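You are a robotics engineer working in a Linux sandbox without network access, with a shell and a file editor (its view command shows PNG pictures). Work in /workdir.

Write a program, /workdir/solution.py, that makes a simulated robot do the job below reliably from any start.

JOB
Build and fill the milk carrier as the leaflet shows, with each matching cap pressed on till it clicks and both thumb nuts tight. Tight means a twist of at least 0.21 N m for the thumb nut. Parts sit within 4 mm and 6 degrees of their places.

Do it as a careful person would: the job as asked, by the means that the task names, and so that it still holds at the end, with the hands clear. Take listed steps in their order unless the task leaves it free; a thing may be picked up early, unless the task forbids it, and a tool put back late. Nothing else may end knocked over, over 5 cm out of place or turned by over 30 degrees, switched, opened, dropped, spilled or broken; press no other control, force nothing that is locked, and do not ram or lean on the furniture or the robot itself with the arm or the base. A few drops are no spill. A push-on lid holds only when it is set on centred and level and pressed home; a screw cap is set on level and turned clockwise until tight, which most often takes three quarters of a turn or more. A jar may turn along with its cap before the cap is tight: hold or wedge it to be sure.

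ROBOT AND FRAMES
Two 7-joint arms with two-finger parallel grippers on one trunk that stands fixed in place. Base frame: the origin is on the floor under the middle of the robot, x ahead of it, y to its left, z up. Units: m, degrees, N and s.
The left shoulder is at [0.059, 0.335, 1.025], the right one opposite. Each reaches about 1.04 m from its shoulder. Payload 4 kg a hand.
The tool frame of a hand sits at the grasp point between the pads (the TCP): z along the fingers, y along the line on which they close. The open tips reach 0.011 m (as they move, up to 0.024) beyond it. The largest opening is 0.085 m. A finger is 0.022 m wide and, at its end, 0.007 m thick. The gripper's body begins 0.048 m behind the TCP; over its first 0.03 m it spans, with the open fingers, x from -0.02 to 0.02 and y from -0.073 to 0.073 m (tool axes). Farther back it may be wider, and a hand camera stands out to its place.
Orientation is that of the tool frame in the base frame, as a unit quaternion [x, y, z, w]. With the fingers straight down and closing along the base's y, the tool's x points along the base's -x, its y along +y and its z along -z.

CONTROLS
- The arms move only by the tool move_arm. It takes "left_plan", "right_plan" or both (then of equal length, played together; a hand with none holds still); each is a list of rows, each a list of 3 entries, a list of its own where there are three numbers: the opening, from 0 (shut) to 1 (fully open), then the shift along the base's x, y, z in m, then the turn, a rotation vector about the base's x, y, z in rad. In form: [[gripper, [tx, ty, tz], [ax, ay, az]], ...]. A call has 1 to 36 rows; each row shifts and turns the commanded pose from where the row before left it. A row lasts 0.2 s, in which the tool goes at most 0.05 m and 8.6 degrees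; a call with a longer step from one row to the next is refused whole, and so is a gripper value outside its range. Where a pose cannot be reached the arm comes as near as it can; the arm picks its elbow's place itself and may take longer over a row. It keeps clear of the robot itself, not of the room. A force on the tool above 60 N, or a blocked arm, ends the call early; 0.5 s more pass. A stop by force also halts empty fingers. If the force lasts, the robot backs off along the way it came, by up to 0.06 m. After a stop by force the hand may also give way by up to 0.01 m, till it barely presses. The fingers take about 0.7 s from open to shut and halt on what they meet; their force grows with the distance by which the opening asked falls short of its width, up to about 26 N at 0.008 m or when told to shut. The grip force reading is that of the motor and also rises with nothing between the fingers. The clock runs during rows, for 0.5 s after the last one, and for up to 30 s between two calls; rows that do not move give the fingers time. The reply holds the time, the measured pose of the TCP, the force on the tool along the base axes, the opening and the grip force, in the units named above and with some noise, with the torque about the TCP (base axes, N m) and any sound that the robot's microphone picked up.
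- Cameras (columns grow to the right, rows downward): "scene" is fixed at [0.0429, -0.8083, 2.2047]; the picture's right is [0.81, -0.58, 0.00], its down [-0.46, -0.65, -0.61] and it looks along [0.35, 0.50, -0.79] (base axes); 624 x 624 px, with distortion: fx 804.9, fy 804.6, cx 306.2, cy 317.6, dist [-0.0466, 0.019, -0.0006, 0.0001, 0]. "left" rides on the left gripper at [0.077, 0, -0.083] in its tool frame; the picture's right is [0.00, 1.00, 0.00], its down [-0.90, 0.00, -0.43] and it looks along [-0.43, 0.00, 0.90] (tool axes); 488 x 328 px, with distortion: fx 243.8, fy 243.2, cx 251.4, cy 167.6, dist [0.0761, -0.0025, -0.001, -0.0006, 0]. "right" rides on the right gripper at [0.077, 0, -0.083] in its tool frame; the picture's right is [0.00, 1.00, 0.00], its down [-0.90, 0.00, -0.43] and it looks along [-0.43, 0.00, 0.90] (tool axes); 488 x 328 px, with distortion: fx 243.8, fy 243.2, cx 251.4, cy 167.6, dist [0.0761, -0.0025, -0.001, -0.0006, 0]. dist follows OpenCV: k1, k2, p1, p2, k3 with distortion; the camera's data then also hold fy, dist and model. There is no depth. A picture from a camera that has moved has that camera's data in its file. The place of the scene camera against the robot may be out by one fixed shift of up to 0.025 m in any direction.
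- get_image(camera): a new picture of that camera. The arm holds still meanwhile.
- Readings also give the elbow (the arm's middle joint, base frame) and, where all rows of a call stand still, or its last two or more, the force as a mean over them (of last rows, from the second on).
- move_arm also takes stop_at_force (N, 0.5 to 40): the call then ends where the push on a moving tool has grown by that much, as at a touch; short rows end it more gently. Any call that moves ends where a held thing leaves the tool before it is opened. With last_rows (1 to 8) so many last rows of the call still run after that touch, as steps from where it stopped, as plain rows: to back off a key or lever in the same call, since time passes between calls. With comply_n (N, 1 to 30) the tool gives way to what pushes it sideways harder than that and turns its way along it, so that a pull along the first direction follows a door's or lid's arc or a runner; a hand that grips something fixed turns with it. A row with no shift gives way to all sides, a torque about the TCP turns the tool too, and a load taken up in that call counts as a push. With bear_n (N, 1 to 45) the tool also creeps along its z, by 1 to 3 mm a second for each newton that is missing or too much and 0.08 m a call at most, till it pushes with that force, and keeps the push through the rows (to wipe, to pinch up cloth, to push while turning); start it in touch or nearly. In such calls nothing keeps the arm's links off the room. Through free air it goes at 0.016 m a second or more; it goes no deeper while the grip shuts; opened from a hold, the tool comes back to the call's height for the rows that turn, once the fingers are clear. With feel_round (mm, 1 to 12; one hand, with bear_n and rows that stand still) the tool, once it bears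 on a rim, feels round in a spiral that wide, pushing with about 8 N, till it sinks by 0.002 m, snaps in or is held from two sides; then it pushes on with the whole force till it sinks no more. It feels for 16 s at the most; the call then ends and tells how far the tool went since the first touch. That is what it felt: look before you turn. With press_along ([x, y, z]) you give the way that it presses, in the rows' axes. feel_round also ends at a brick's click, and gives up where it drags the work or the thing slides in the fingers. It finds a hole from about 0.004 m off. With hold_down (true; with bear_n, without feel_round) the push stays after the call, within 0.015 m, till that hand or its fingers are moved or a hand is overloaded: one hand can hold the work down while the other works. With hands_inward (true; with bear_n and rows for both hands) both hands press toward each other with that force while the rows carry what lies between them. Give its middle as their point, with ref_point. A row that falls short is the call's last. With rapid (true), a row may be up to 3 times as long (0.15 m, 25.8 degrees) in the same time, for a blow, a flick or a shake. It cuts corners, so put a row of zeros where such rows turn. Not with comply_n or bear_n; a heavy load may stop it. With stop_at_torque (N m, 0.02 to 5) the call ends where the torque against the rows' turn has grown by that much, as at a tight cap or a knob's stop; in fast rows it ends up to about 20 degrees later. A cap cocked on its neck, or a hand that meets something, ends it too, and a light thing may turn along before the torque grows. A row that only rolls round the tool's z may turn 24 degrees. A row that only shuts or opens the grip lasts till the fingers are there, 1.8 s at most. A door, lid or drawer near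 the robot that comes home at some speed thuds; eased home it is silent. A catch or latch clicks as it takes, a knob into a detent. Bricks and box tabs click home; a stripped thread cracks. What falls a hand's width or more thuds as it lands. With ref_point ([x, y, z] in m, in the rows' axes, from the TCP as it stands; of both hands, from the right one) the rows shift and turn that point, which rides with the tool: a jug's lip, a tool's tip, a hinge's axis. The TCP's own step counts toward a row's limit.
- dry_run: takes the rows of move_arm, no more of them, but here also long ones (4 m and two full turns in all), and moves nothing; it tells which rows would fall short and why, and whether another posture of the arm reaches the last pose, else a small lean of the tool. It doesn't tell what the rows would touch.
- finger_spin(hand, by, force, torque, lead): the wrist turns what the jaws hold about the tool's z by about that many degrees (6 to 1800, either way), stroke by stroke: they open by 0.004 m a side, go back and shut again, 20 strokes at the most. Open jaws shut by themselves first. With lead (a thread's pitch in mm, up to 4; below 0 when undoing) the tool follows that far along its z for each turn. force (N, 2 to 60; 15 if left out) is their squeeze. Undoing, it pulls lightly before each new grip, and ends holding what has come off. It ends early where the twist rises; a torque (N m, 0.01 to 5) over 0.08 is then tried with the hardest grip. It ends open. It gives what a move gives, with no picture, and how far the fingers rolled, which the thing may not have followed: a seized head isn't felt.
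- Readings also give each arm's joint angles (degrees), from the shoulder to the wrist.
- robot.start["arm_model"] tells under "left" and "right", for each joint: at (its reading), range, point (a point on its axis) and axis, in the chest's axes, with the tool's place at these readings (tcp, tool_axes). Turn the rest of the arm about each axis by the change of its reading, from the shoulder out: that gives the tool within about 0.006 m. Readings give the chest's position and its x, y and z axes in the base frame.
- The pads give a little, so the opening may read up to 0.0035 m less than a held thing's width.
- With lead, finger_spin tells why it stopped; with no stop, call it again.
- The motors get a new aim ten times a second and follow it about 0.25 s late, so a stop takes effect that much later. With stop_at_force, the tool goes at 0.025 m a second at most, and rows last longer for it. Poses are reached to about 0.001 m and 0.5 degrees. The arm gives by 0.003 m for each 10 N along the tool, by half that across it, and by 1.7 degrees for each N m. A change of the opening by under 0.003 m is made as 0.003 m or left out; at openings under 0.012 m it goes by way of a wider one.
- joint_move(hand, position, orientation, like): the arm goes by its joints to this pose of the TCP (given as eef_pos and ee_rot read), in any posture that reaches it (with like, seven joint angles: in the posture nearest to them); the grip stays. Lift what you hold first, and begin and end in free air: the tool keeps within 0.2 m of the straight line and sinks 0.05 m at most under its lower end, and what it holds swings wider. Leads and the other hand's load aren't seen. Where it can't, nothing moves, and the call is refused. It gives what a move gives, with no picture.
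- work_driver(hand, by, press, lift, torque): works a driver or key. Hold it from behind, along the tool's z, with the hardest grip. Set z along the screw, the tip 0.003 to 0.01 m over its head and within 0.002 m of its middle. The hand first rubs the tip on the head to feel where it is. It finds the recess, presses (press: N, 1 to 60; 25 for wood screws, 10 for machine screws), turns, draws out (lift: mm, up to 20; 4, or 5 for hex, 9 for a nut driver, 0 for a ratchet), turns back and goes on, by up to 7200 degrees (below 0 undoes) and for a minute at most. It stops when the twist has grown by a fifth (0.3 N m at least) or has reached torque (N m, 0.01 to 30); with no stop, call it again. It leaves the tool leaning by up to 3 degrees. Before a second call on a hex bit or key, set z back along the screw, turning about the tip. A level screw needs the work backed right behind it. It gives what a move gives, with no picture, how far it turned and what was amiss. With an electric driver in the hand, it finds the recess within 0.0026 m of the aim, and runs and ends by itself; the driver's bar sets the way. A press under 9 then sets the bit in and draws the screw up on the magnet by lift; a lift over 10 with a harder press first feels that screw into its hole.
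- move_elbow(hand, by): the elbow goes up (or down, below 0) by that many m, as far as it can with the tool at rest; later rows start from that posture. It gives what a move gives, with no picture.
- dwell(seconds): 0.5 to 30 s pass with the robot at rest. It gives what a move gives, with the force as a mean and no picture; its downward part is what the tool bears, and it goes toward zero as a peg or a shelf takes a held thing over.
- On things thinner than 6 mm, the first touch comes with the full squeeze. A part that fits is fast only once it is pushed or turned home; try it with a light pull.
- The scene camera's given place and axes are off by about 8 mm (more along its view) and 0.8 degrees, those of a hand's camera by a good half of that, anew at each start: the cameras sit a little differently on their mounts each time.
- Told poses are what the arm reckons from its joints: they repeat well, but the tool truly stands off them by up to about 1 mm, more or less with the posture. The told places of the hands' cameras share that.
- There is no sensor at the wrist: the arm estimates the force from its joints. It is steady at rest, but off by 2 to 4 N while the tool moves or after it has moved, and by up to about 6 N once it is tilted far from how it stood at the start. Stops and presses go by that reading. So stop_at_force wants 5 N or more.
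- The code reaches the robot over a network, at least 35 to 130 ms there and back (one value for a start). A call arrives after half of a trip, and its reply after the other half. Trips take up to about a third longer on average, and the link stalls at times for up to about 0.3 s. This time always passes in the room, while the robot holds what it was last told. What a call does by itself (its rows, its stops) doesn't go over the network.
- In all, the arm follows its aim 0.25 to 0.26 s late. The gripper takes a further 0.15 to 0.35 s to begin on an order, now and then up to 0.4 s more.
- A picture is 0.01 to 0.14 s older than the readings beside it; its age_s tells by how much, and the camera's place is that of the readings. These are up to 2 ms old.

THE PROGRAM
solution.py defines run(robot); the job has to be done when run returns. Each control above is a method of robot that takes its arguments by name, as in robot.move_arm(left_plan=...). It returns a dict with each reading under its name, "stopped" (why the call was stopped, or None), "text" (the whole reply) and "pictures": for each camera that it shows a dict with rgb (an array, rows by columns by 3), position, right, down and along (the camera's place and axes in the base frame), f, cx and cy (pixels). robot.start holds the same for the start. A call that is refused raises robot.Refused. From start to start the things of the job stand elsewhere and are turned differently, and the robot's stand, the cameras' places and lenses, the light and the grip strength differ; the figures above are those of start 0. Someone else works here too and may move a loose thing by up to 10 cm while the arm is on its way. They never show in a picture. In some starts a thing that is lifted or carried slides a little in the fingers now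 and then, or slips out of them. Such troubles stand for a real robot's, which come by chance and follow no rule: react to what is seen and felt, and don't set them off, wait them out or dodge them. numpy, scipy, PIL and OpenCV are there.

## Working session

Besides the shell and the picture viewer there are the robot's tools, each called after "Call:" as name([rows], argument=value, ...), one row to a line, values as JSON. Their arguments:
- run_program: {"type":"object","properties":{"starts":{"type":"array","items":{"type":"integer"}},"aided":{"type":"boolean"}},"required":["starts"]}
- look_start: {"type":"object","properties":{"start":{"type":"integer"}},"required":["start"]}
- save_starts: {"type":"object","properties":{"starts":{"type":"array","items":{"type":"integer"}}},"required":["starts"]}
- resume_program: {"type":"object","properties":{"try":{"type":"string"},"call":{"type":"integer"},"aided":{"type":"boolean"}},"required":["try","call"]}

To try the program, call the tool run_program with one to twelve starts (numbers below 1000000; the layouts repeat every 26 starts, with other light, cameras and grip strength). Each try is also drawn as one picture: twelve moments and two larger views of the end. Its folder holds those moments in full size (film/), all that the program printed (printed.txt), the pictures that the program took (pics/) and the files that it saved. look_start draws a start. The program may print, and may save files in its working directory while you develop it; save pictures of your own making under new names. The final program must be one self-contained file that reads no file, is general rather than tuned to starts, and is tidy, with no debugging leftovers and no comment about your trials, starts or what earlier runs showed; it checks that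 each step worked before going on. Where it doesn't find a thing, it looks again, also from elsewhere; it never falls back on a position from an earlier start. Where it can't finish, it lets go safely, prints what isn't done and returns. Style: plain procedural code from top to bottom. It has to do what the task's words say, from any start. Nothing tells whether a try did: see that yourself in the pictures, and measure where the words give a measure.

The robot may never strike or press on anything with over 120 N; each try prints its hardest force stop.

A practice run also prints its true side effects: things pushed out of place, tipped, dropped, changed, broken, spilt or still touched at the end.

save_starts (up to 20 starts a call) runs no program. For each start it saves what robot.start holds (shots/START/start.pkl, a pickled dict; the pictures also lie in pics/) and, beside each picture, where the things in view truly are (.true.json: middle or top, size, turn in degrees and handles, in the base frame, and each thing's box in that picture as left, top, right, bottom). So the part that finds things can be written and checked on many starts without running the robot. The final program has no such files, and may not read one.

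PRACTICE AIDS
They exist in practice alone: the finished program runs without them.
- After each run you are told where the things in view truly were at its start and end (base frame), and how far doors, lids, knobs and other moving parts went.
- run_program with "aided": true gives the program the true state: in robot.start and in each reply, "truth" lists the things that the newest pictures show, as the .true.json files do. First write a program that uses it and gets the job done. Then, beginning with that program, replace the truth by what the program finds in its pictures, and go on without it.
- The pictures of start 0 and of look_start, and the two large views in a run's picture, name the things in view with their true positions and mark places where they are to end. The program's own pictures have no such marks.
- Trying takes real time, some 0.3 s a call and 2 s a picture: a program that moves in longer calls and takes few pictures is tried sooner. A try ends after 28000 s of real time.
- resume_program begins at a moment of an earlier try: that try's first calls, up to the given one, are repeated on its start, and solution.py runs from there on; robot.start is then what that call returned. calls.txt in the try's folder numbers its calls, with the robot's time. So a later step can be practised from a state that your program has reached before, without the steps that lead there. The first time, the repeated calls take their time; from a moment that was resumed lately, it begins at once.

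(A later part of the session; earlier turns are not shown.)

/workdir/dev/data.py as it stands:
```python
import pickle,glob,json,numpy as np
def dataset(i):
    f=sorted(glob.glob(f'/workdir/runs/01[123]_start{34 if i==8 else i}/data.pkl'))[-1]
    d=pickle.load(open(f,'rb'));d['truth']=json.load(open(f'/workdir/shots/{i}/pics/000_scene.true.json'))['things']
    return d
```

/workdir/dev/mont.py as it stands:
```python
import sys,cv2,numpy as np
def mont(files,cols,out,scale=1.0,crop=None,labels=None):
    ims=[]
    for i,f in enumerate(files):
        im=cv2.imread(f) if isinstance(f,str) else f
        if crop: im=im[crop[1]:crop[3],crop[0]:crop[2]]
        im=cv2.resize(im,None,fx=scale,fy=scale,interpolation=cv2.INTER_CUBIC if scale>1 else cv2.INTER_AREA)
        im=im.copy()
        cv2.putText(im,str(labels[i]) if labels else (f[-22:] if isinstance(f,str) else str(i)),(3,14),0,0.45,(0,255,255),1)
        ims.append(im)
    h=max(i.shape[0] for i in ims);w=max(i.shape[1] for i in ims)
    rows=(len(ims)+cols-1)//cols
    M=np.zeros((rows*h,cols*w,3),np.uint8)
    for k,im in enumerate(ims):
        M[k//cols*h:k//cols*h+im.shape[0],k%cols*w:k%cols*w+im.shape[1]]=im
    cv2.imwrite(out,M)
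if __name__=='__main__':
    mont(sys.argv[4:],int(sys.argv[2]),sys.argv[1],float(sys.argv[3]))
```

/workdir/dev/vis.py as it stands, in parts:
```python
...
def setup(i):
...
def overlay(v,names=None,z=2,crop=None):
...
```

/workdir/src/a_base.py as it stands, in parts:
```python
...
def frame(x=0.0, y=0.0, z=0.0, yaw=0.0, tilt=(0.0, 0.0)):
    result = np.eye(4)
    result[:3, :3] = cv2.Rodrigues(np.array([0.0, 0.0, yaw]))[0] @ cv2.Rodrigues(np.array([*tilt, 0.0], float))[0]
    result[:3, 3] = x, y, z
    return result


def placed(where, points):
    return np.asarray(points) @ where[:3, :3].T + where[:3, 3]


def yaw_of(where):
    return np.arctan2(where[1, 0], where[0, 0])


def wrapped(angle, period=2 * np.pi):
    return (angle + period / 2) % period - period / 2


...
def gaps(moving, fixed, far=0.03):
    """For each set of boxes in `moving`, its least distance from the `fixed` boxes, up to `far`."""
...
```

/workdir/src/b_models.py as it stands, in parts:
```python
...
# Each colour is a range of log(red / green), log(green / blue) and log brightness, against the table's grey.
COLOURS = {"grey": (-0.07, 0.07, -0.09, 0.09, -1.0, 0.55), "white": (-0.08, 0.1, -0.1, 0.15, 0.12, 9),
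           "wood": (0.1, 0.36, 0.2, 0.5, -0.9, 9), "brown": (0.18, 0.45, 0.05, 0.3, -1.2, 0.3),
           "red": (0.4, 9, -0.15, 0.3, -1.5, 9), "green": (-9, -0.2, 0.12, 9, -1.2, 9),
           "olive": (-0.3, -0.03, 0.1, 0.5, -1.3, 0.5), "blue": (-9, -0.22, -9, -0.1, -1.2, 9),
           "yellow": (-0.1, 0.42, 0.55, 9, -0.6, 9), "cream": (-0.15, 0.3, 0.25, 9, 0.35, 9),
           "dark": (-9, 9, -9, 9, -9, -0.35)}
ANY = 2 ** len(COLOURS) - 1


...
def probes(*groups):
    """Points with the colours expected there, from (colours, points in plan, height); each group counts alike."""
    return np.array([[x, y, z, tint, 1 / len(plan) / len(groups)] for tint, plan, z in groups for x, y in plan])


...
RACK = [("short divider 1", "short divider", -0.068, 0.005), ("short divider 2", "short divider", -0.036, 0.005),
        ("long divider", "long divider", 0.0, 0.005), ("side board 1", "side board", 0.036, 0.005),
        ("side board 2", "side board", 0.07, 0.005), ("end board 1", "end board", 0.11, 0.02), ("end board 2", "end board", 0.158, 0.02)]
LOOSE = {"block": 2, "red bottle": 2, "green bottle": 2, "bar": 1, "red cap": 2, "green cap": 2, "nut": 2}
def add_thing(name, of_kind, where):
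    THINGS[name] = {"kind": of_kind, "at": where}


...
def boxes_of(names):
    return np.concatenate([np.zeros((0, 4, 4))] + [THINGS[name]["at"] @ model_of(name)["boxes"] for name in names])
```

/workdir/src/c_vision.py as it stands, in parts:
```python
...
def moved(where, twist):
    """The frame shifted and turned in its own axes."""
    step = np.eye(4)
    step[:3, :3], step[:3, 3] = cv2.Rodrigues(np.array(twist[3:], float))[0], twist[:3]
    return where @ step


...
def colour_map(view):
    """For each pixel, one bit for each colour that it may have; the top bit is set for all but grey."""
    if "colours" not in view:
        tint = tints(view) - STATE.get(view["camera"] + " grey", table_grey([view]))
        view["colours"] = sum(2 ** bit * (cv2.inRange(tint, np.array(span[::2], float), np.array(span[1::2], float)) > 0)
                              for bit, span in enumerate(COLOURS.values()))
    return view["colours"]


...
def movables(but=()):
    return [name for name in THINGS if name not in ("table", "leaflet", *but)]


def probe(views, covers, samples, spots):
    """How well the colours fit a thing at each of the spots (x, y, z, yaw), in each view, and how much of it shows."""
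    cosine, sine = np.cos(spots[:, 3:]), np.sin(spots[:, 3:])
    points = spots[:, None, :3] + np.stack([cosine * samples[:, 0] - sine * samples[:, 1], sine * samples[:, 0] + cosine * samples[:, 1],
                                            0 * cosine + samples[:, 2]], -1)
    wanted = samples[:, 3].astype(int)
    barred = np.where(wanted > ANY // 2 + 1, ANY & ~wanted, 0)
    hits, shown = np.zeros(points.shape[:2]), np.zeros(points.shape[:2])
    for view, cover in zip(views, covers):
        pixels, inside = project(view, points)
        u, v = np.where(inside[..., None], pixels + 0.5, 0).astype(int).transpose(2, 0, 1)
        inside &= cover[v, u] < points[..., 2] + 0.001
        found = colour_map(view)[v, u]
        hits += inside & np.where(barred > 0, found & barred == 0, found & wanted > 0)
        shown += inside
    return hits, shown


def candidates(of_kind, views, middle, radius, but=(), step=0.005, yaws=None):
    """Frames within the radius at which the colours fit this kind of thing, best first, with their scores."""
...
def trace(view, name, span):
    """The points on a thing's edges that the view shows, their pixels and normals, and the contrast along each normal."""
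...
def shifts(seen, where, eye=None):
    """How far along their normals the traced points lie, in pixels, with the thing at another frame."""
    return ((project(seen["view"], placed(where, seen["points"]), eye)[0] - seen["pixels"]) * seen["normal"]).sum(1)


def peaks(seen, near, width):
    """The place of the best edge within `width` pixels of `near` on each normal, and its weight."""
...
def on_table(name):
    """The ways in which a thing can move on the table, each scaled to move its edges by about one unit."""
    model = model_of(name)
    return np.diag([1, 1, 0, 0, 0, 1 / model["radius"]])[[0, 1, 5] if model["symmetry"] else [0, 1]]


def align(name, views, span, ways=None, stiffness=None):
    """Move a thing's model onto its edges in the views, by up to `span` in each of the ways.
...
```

View /tmp/m.png

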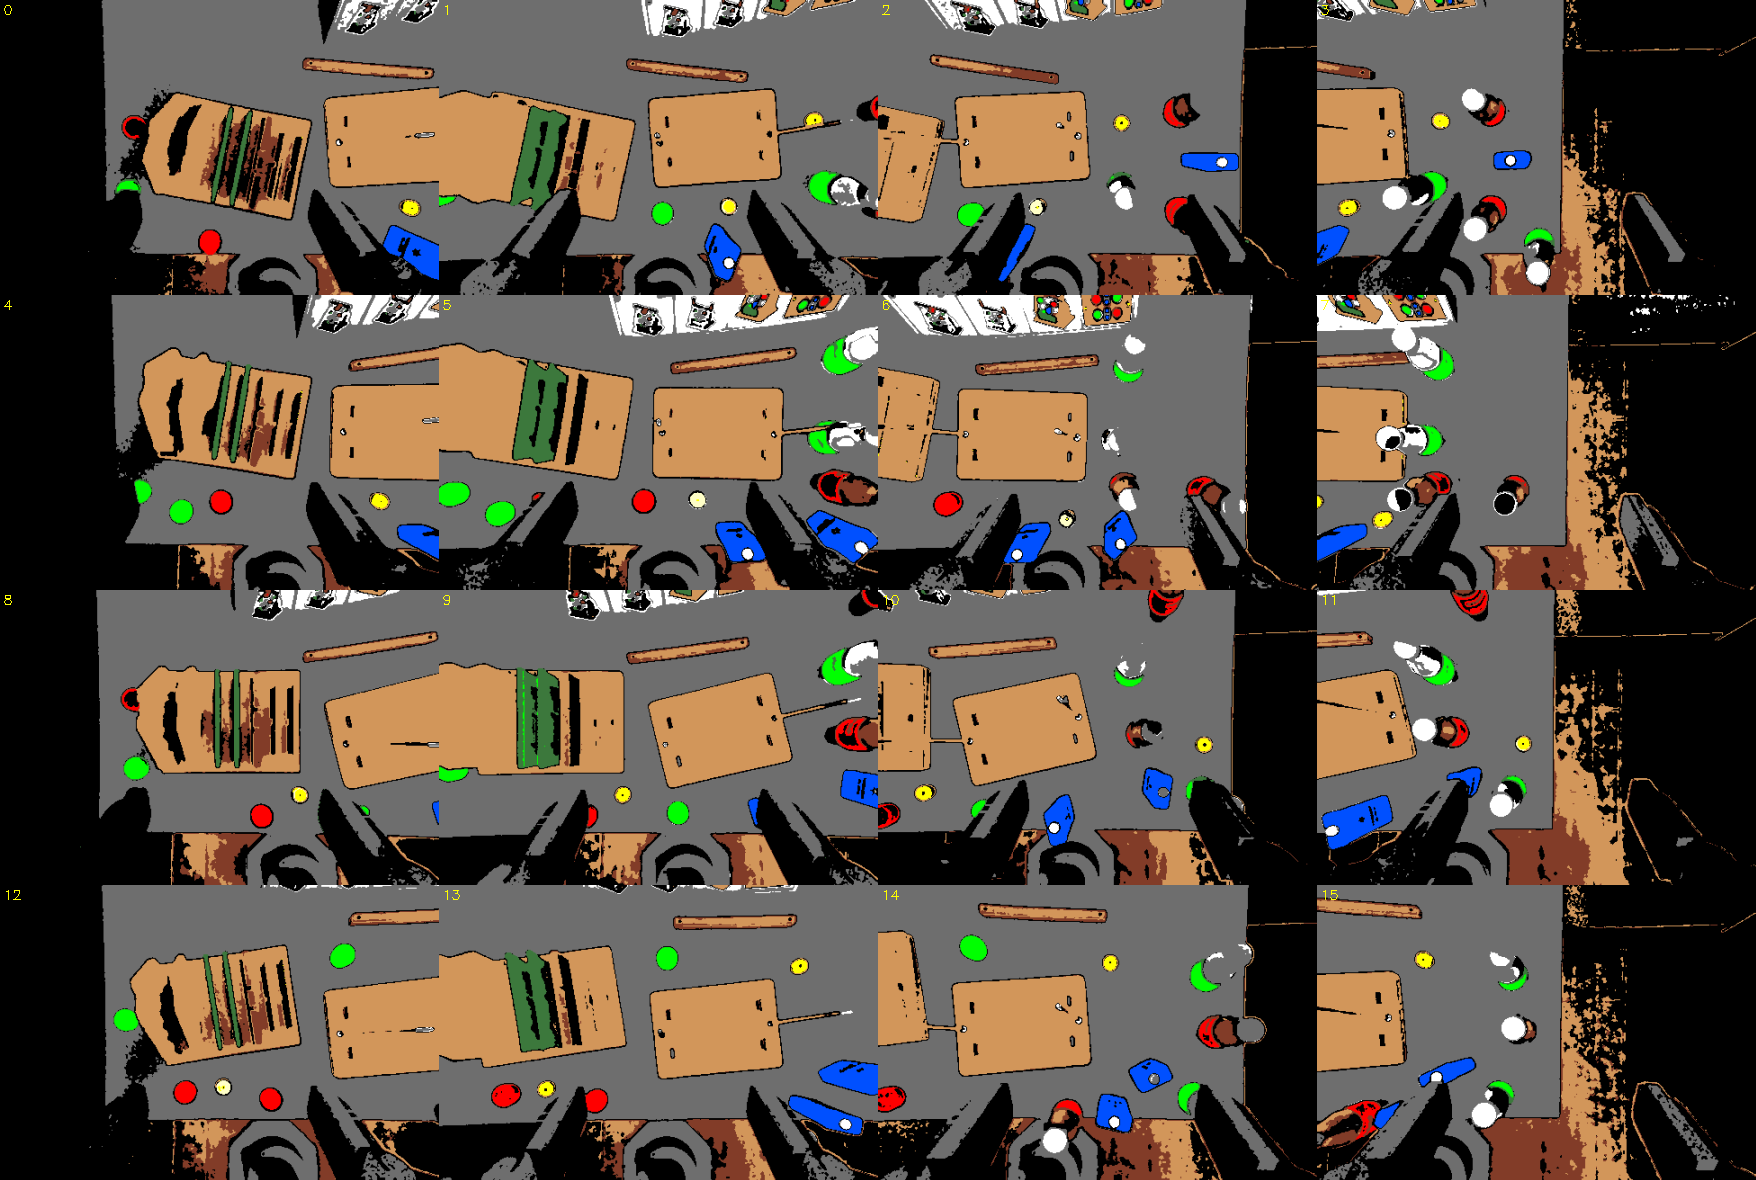

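```bash
cd /workdir; python - <<'E'
s=open('src/b_models.py').read()
s=s.replace('"white": (-0.08, 0.1, -0.1, 0.15, 0.12, 9)','"white": (-0.13, 0.12, -0.2, 0.15, 0.08, 9)')
s=s.replace('"red": (0.4, 9, -0.15, 0.3, -1.5, 9)','"red": (0.42, 9, -0.15, 0.42, -1.6, 9)')
s=s.replace('ANY = 2 ** len(COLOURS) - 1\n','')
s=s.replace('ANY & ~','-')
s=s.replace('''from (colours, points in plan, height); each group counts alike."""''','''from (colours, points in plan, height).

    Colours below zero are ones that must not be there. Each group counts alike.
    """''')
open('src/b_models.py','w').write(s)
s=open('src/c_vision.py').read()
s=s.replace('''    barred = np.where(wanted > ANY // 2 + 1, ANY & ~wanted, 0)
''','')
s=s.replace('''        found = colour_map(view)[v, u]
        hits += inside & np.where(barred > 0, found & barred == 0, found & wanted > 0)
''','''        hits += inside & ((colour_map(view)[v, u] & np.abs(wanted) > 0) == (wanted > 0))
''')
s=s.replace('''may have; the top bit is set for all but grey."""''','''may have."""''')
s+='''
def find(name, of_kind, views, middle, radius, span=0.006, least=1.15, **search):
    """Look for a thing within the radius. It is added where both its colours and its edges fit."""
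    known, best = THINGS.pop(name, None), (least, None)
    others = boxes_of([other for other in movables() if other != "rack"])
    for where, score in candidates(of_kind, views, middle, radius, **search):
        if score < 0.55 or score + 0.9 < best[0]:
            break
        add_thing(name, of_kind, where)
        share = align(name, views, span)[0]
        free = of_kind not in LOOSE or gaps(boxes_of([name])[None], others)[0] > -0.006
        STATE.get("debug", lambda *a: 0)(name, where, score, share, free)
        if free and score + share > best[0]:
            best = score + share, THINGS[name]["at"]
        del THINGS[name]
    if best[1] is not None:
        add_thing(name, of_kind, best[1])
    elif known:
        THINGS[name] = known
    return best[1] is not None


def calibrate(views, names):
    """Fit the mounts of the hands' cameras, and the named things, to the edges in all the views."""
    sides = [side for side in SIDES if any(view["camera"] == side for view in views)]
    for span in (0.012, 0.002, 0.001):
        found = []
        for view, name in itertools.product(views, names):
            before = THINGS[name]["at"]
            if span > 0.002 and align(name, [view], span)[0] < 0.4:
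                seen = None
            else:
                seen = trace(view, name, 0.001)
            THINGS[name]["at"] = before
            if seen:
                found.append((name, seen, *peaks(seen, np.zeros(len(seen["points"])), 1.5)))

        def frames(values):
            return {name: moved(THINGS[name]["at"], part @ on_table(name)) for name, part in zip(names, values[12:].reshape(-1, 3))}

        def misfit(values):
            at, mount = frames(values), dict(zip(SIDES, values[:12].reshape(2, 6)))
            return np.concatenate([(shifts(seen, at[name], moved(seen["view"]["told"], mount[seen["view"]["camera"]])) - place) * weight
                                   for name, seen, place, weight in found] + [values[:12] * np.tile([100] * 3 + [50] * 3, 2), values[12:] * 10])

        values = np.concatenate([HANDS[side]["mount"] for side in SIDES] + [np.zeros(3 * len(names))])
        values = least_squares(misfit, values, loss="soft_l1", f_scale=0.3, x_scale=1e-3, max_nfev=25).x
        for name, where in frames(values).items():
            THINGS[name]["at"] = where
        for side in sides:
            HANDS[side]["mount"] = values[:12].reshape(2, 6)[SIDES.index(side)]

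'''
open('src/c_vision.py','w').write(s)
E
cat > dev/p1.py <<'E'
exec(open('/workdir/dev/vis.py').read())
def tr(d,n): return [t for t in d['truth'] if n in t['name']]
def analyse(i,verbose=False):
    d,V=setup(i);t0=time.time()
    S=[v for v in V if v['tag']=='survey'];H=[v for v in V if v['camera']!='scene']
    if verbose: STATE['debug']=lambda n,w,s,e,f:print('   ',n,w[:2,3],round(yaw_of(w)/DEG),round(s,2),round(e,2),f)
    F=np.array(tr(d,'floor')[0]['centre'])
    ok=find('floor','floor',S[1:3],F+[.05,.1,0],0.4,span=0.012,least=0.9,step=0.01)
    calibrate(H,['floor'])
    head=np.arctan2(F[1],F[0])
    if abs(wrapped(yaw_of(THINGS['floor']['at'])-head))>np.pi/2: THINGS['floor']['at']=THINGS['floor']['at']@frame(yaw=np.pi)
    f=THINGS['floor']['at']
    ok=find('rack','rack',H,f[:3,3],0.45,span=0.012,least=0.8,step=0.008)
    if not ok: print(i,'no rack');return d,V
    for n,k,y,z in RACK: add_thing(n,k,THINGS['rack']['at']@frame(0,y,z))
    return d,V
if __name__=='__main__':
  for i in map(int,sys.argv[1:]):
    t0=time.time();d,V=analyse(i,True)
    f=THINGS['floor']['at'];t=tr(d,'floor')[0]
    print(i,'floor',((f[:2,3]-t['centre'][:2])*1000).round(1),round(wrapped(yaw_of(f)-(t['yaw']+90)*DEG,np.pi)/DEG,1),[(HANDS[s]['mount']*1000).round(1) for s in SIDES],round(time.time()-t0,1))
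    if 'rack' in THINGS:
        f=THINGS['rack']['at'];t=tr(d,'long')[0];print('  rack',((f[:2,3]-t['centre'][:2])*1000).round(1),round(wrapped(yaw_of(f)-(t['yaw'])*DEG)/DEG,1))
  mont([overlay(v) for v in V[:4]],2,'/tmp/m.png',1)
E
python dev/p1.py 7 12 3
```

```text
    floor [ 0.709 -0.079] 0 0.85 0.59 True
    floor [0.719 0.111] 0 0.71 0.25 True
    floor [0.759 0.321] 101 0.69 0.22 True
    floor [0.689 0.351] 18 0.68 0.22 True
    floor [0.769 0.391] 160 0.66 0.3 True
    floor [0.749 0.221] 172 0.66 0.39 True
    rack [0.7305 0.1913] -10 0.9 0.75 True
7 floor [-0.5  0.3] -0.1 [array([ 3.4,  5.1,  7. , -2.2, -7.9,  0.7]), array([  0.8,  -6.2,  -0.9, -14.3,   5.8,  -7.9])] 7.2
  rack [ 0.3 -0.7] -0.7
    floor [ 0.441 -0.614] 136 0.86 0.89 True
    rack [ 0.6702 -0.4577] -43 0.9 0.78 True
12 floor [-0.8  0.3] -0.0 [array([ 3.1,  0.5, -1.6,  6.5, -7.9,  0.1]), array([ 3. , -2.6,  2.4,  1.3,  2.4,  2.3])] 6.9
  rack [-1.7 -0.4] -0.5
    floor [ 0.728 -0.091] 6 0.9 0.92 True
    rack [0.6758 0.1793] -10 0.89 0.82 True
3 floor [-0.2  0.3] 0.1 [array([ 0.4,  2.6,  4.3, -4.9,  6.8,  1.7]), array([ -1.8,   0.6,  -0.2,  -5.6,   7. , -13.5])] 7.0
  rack [ 0.5 -0.1] 0.3
```

View /tmp/m.png

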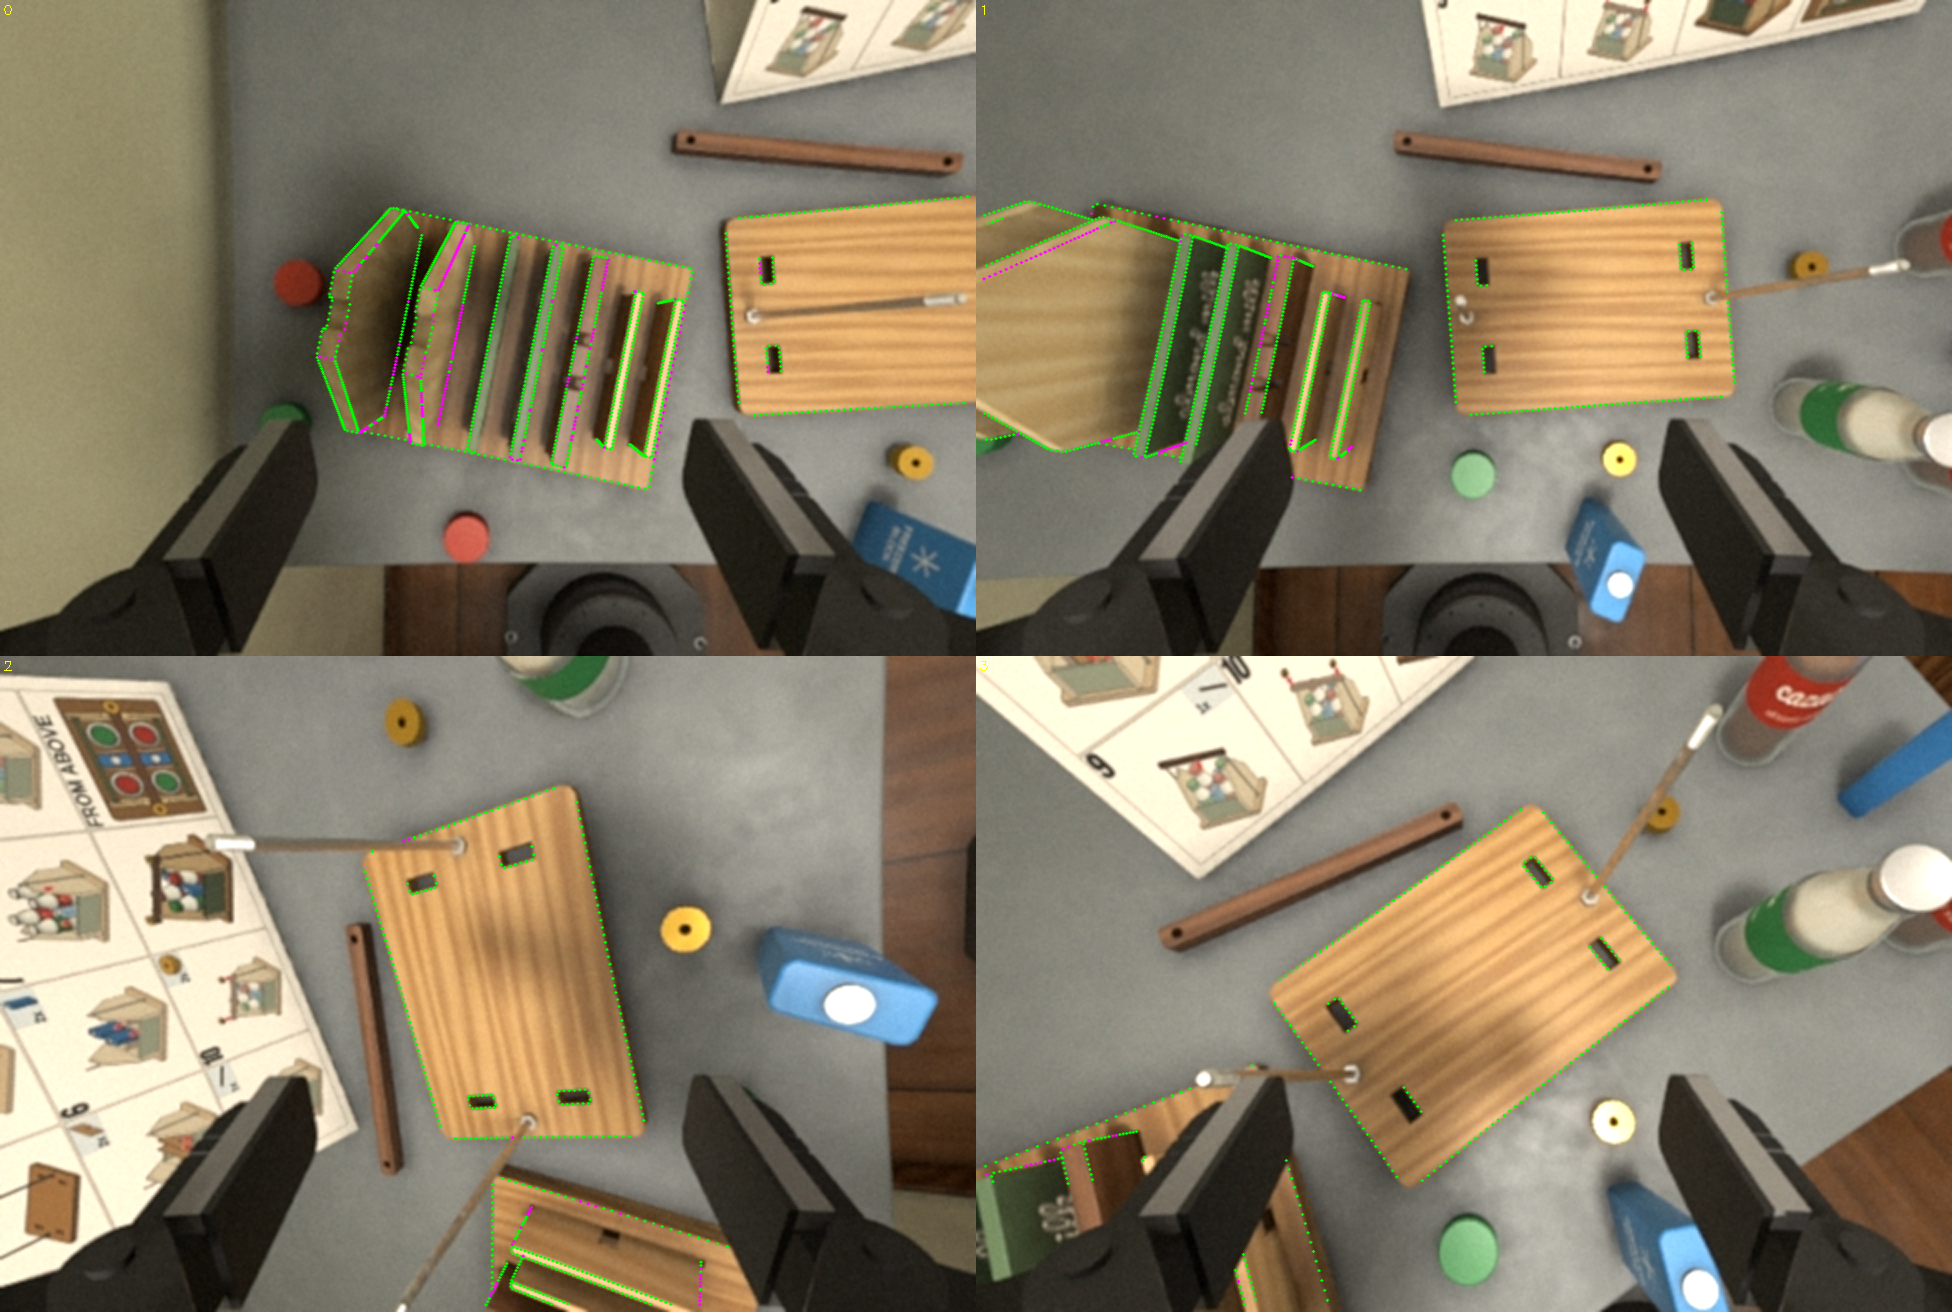

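```bash
cd /workdir; sed -i 's/for span in (0.012, 0.002, 0.001):/for span in (0.016, 0.002, 0.001):/' src/c_vision.py
cat > dev/p2.py <<'E'
from p1 import *
import p1
def full(i,verbose=False):
    d,V=analyse(i);H=[v for v in V if v['camera']!='scene'];S=[v for v in V if v['tag']=='survey']
    if verbose: STATE['debug']=lambda n,w,s,e,f:print('   ',n,w[:2,3],round(yaw_of(w)/DEG),round(s,2),round(e,2),f)
    f=THINGS['floor']['at'];r=THINGS['rack']['at'];miss=[]
    for n,*_ in RACK[::-1]: align(n,H,0.003)
    head=np.arctan2(*(r-f)[1::-1,3])-np.pi/2
    mid=placed(frame(*f[:3,3],head),[-0.22,0.6,0])
    if not find('table','table',S,mid,0.3,span=0.012,least=0.8,step=0.01,yaws=head+np.arange(-21,22,1.5)*DEG): miss.append('table')
    head=yaw_of(THINGS['table']['at']);mid=placed(frame(*f[:3,3],head),[0.22,0,0])
    if not find('leaflet','leaflet',V,mid,0.25,span=0.008,least=0.8,step=0.008,yaws=head+np.arange(-30,31,2)*DEG): miss.append('leaflet')
    for k,n in LOOSE.items():
        for j in range(n):
            if not find(f'{k} {j+1}',k,H,f[:3,3],0.68): miss.append(k)
    return d,V,miss
if __name__=='__main__':
  for i in map(int,sys.argv[2:]):
    t0=time.time();d,V,miss=full(i,sys.argv[1]=='v')
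    out=[]
    for key,k in (('floor','floor'),('end b','end board'),('side b','side board'),('long','long divider'),('short','short divider'),('block','block'),('cacao','red bottle'),('plain','green bottle'),('bar','bar'),('nut','nut')):
        for t in tr(d,key):
            c=[(placed(T['at'],[0,0.003 if k=='end board' else 0,0])[:2]-t['centre'][:2])*1000 for T in THINGS.values() if T['kind']==k]
            e=min(c,key=np.linalg.norm) if c else np.array([99,99.]);out.append(e)
    tb=np.linalg.inv(THINGS['table']['at'])
    print(i,miss,np.linalg.norm(out,axis=1).round(1).tolist(),'floor in table',(tb@THINGS['floor']['at'])[:2,3].round(3),round(yaw_of(THINGS['table']['at'])/DEG,1),round(time.time()-t0))
    pickle.dump({'things':dict(THINGS),'mount':{s:HANDS[s]['mount'] for s in SIDES},'err':out},open(f'/tmp/lay{i}.pkl','wb'))
  mont([overlay(v) for v in V if v['tag']=='survey'],2,'/tmp/m.png',1)
E
cd dev; python p2.py v 7
```

```text
    table [0.4718 0.4682] 1 0.8 0.71 True
    table [0.4718 0.3382] 1 0.78 0.55 True
    table [0.4718 0.4382] 1 0.77 0.51 True
    table [0.5018 0.5182] -4 0.76 0.26 True
    table [0.4718 0.4082] 11 0.73 0.09 True
    table [0.4618 0.2682] 2 0.72 0.2 True
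    leaflet [ 0.9026 -0.0975] 6 0.93 0.69 True
    leaflet [0.9586 0.1105] -22 0.84 0.26 True
    leaflet [ 0.9106 -0.1695] 4 0.83 0.6 True
    leaflet [ 0.9186 -0.2655] 2 0.83 0.48 True
    leaflet [0.9666 0.1665] -28 0.81 0.21 True
    leaflet [ 0.9186 -0.2175] 2 0.81 0.55 True
    block 1 [ 0.5136 -0.1037] 90 0.91 0.61 True
    block 1 [ 0.5286 -0.2687] 134 0.88 0.72 True
    block 2 [ 0.5136 -0.1037] 90 0.91 0.61 True
    red bottle 1 [ 0.6136 -0.2787] 0 0.74 0.56 True
    red bottle 1 [ 0.5986 -0.4237] 0 0.68 0.67 True
    red bottle 1 [ 0.7686 -0.3937] 0 0.65 0.03 True
    red bottle 1 [ 0.7436 -0.4137] 0 0.65 0.0 True
    red bottle 1 [ 0.7786 -0.4237] 0 0.65 0.05 True
    red bottle 1 [ 0.8636 -0.0137] 0 0.65 0.16 True
    red bottle 2 [ 0.6136 -0.2787] 0 0.74 0.56 True
    red bottle 2 [ 0.5986 -0.4237] 0 0.72 0.67 False
    red bottle 2 [ 0.5686 -0.4187] 0 0.67 0.14 False
    red bottle 2 [ 0.7686 -0.3937] 0 0.65 0.03 True
    red bottle 2 [ 0.7436 -0.4137] 0 0.65 0.0 True
    red bottle 2 [ 0.7786 -0.4237] 0 0.65 0.05 True
    green bottle 1 [ 0.8336 -0.2837] 0 0.86 0.49 True
    green bottle 1 [ 0.6136 -0.2787] 0 0.8 0.59 False
    green bottle 1 [ 0.6936 -0.2637] 0 0.77 0.53 True
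    green bottle 1 [ 0.6036 -0.4287] 0 0.77 0.67 False
    green bottle 1 [ 0.5736 -0.4087] 0 0.73 0.14 False
    green bottle 1 [ 0.5986 -0.3887] 0 0.67 0.21 False
    green bottle 2 [ 0.8386 -0.2787] 0 0.81 0.54 False
    green bottle 2 [ 0.6136 -0.2787] 0 0.8 0.59 False
    green bottle 2 [ 0.6936 -0.2637] 0 0.77 0.53 True
    green bottle 2 [ 0.6036 -0.4287] 0 0.77 0.67 False
    green bottle 2 [ 0.5736 -0.4087] 0 0.73 0.14 False
    green bottle 2 [ 0.5986 -0.3887] 0 0.67 0.21 False
    bar 1 [ 0.8536 -0.1087] 96 0.98 0.86 True
    red cap 1 [0.5736 0.0713] 0 0.98 0.84 True
    red cap 2 [0.5786 0.0663] 0 0.98 0.84 False
    red cap 2 [0.5736 0.2613] 0 0.92 0.8 True
    green cap 1 [0.5586 0.3463] 0 0.92 0.9 True
    green cap 2 [0.5586 0.3463] 0 0.92 0.91 False
    green cap 2 [0.5886 0.4213] 0 0.87 0.91 True
    nut 1 [ 0.5736 -0.0387] 0 0.98 0.76 True
    nut 1 [ 0.5436 -0.1687] 0 0.87 0.81 True
    nut 2 [ 0.5736 -0.0387] 0 0.98 0.8 False
    nut 2 [ 0.5436 -0.1687] 0 0.87 0.81 True
7 [] [0.6, 1.7, 1.3, 1.3, 0.9, 0.3, 0.5, 0.7, 0.3, 2.4, 0.2, 0.6, 1.2, 1.1, 0.5, 0.5] floor in table [ 0.225 -0.56 ] -0.2 41
```

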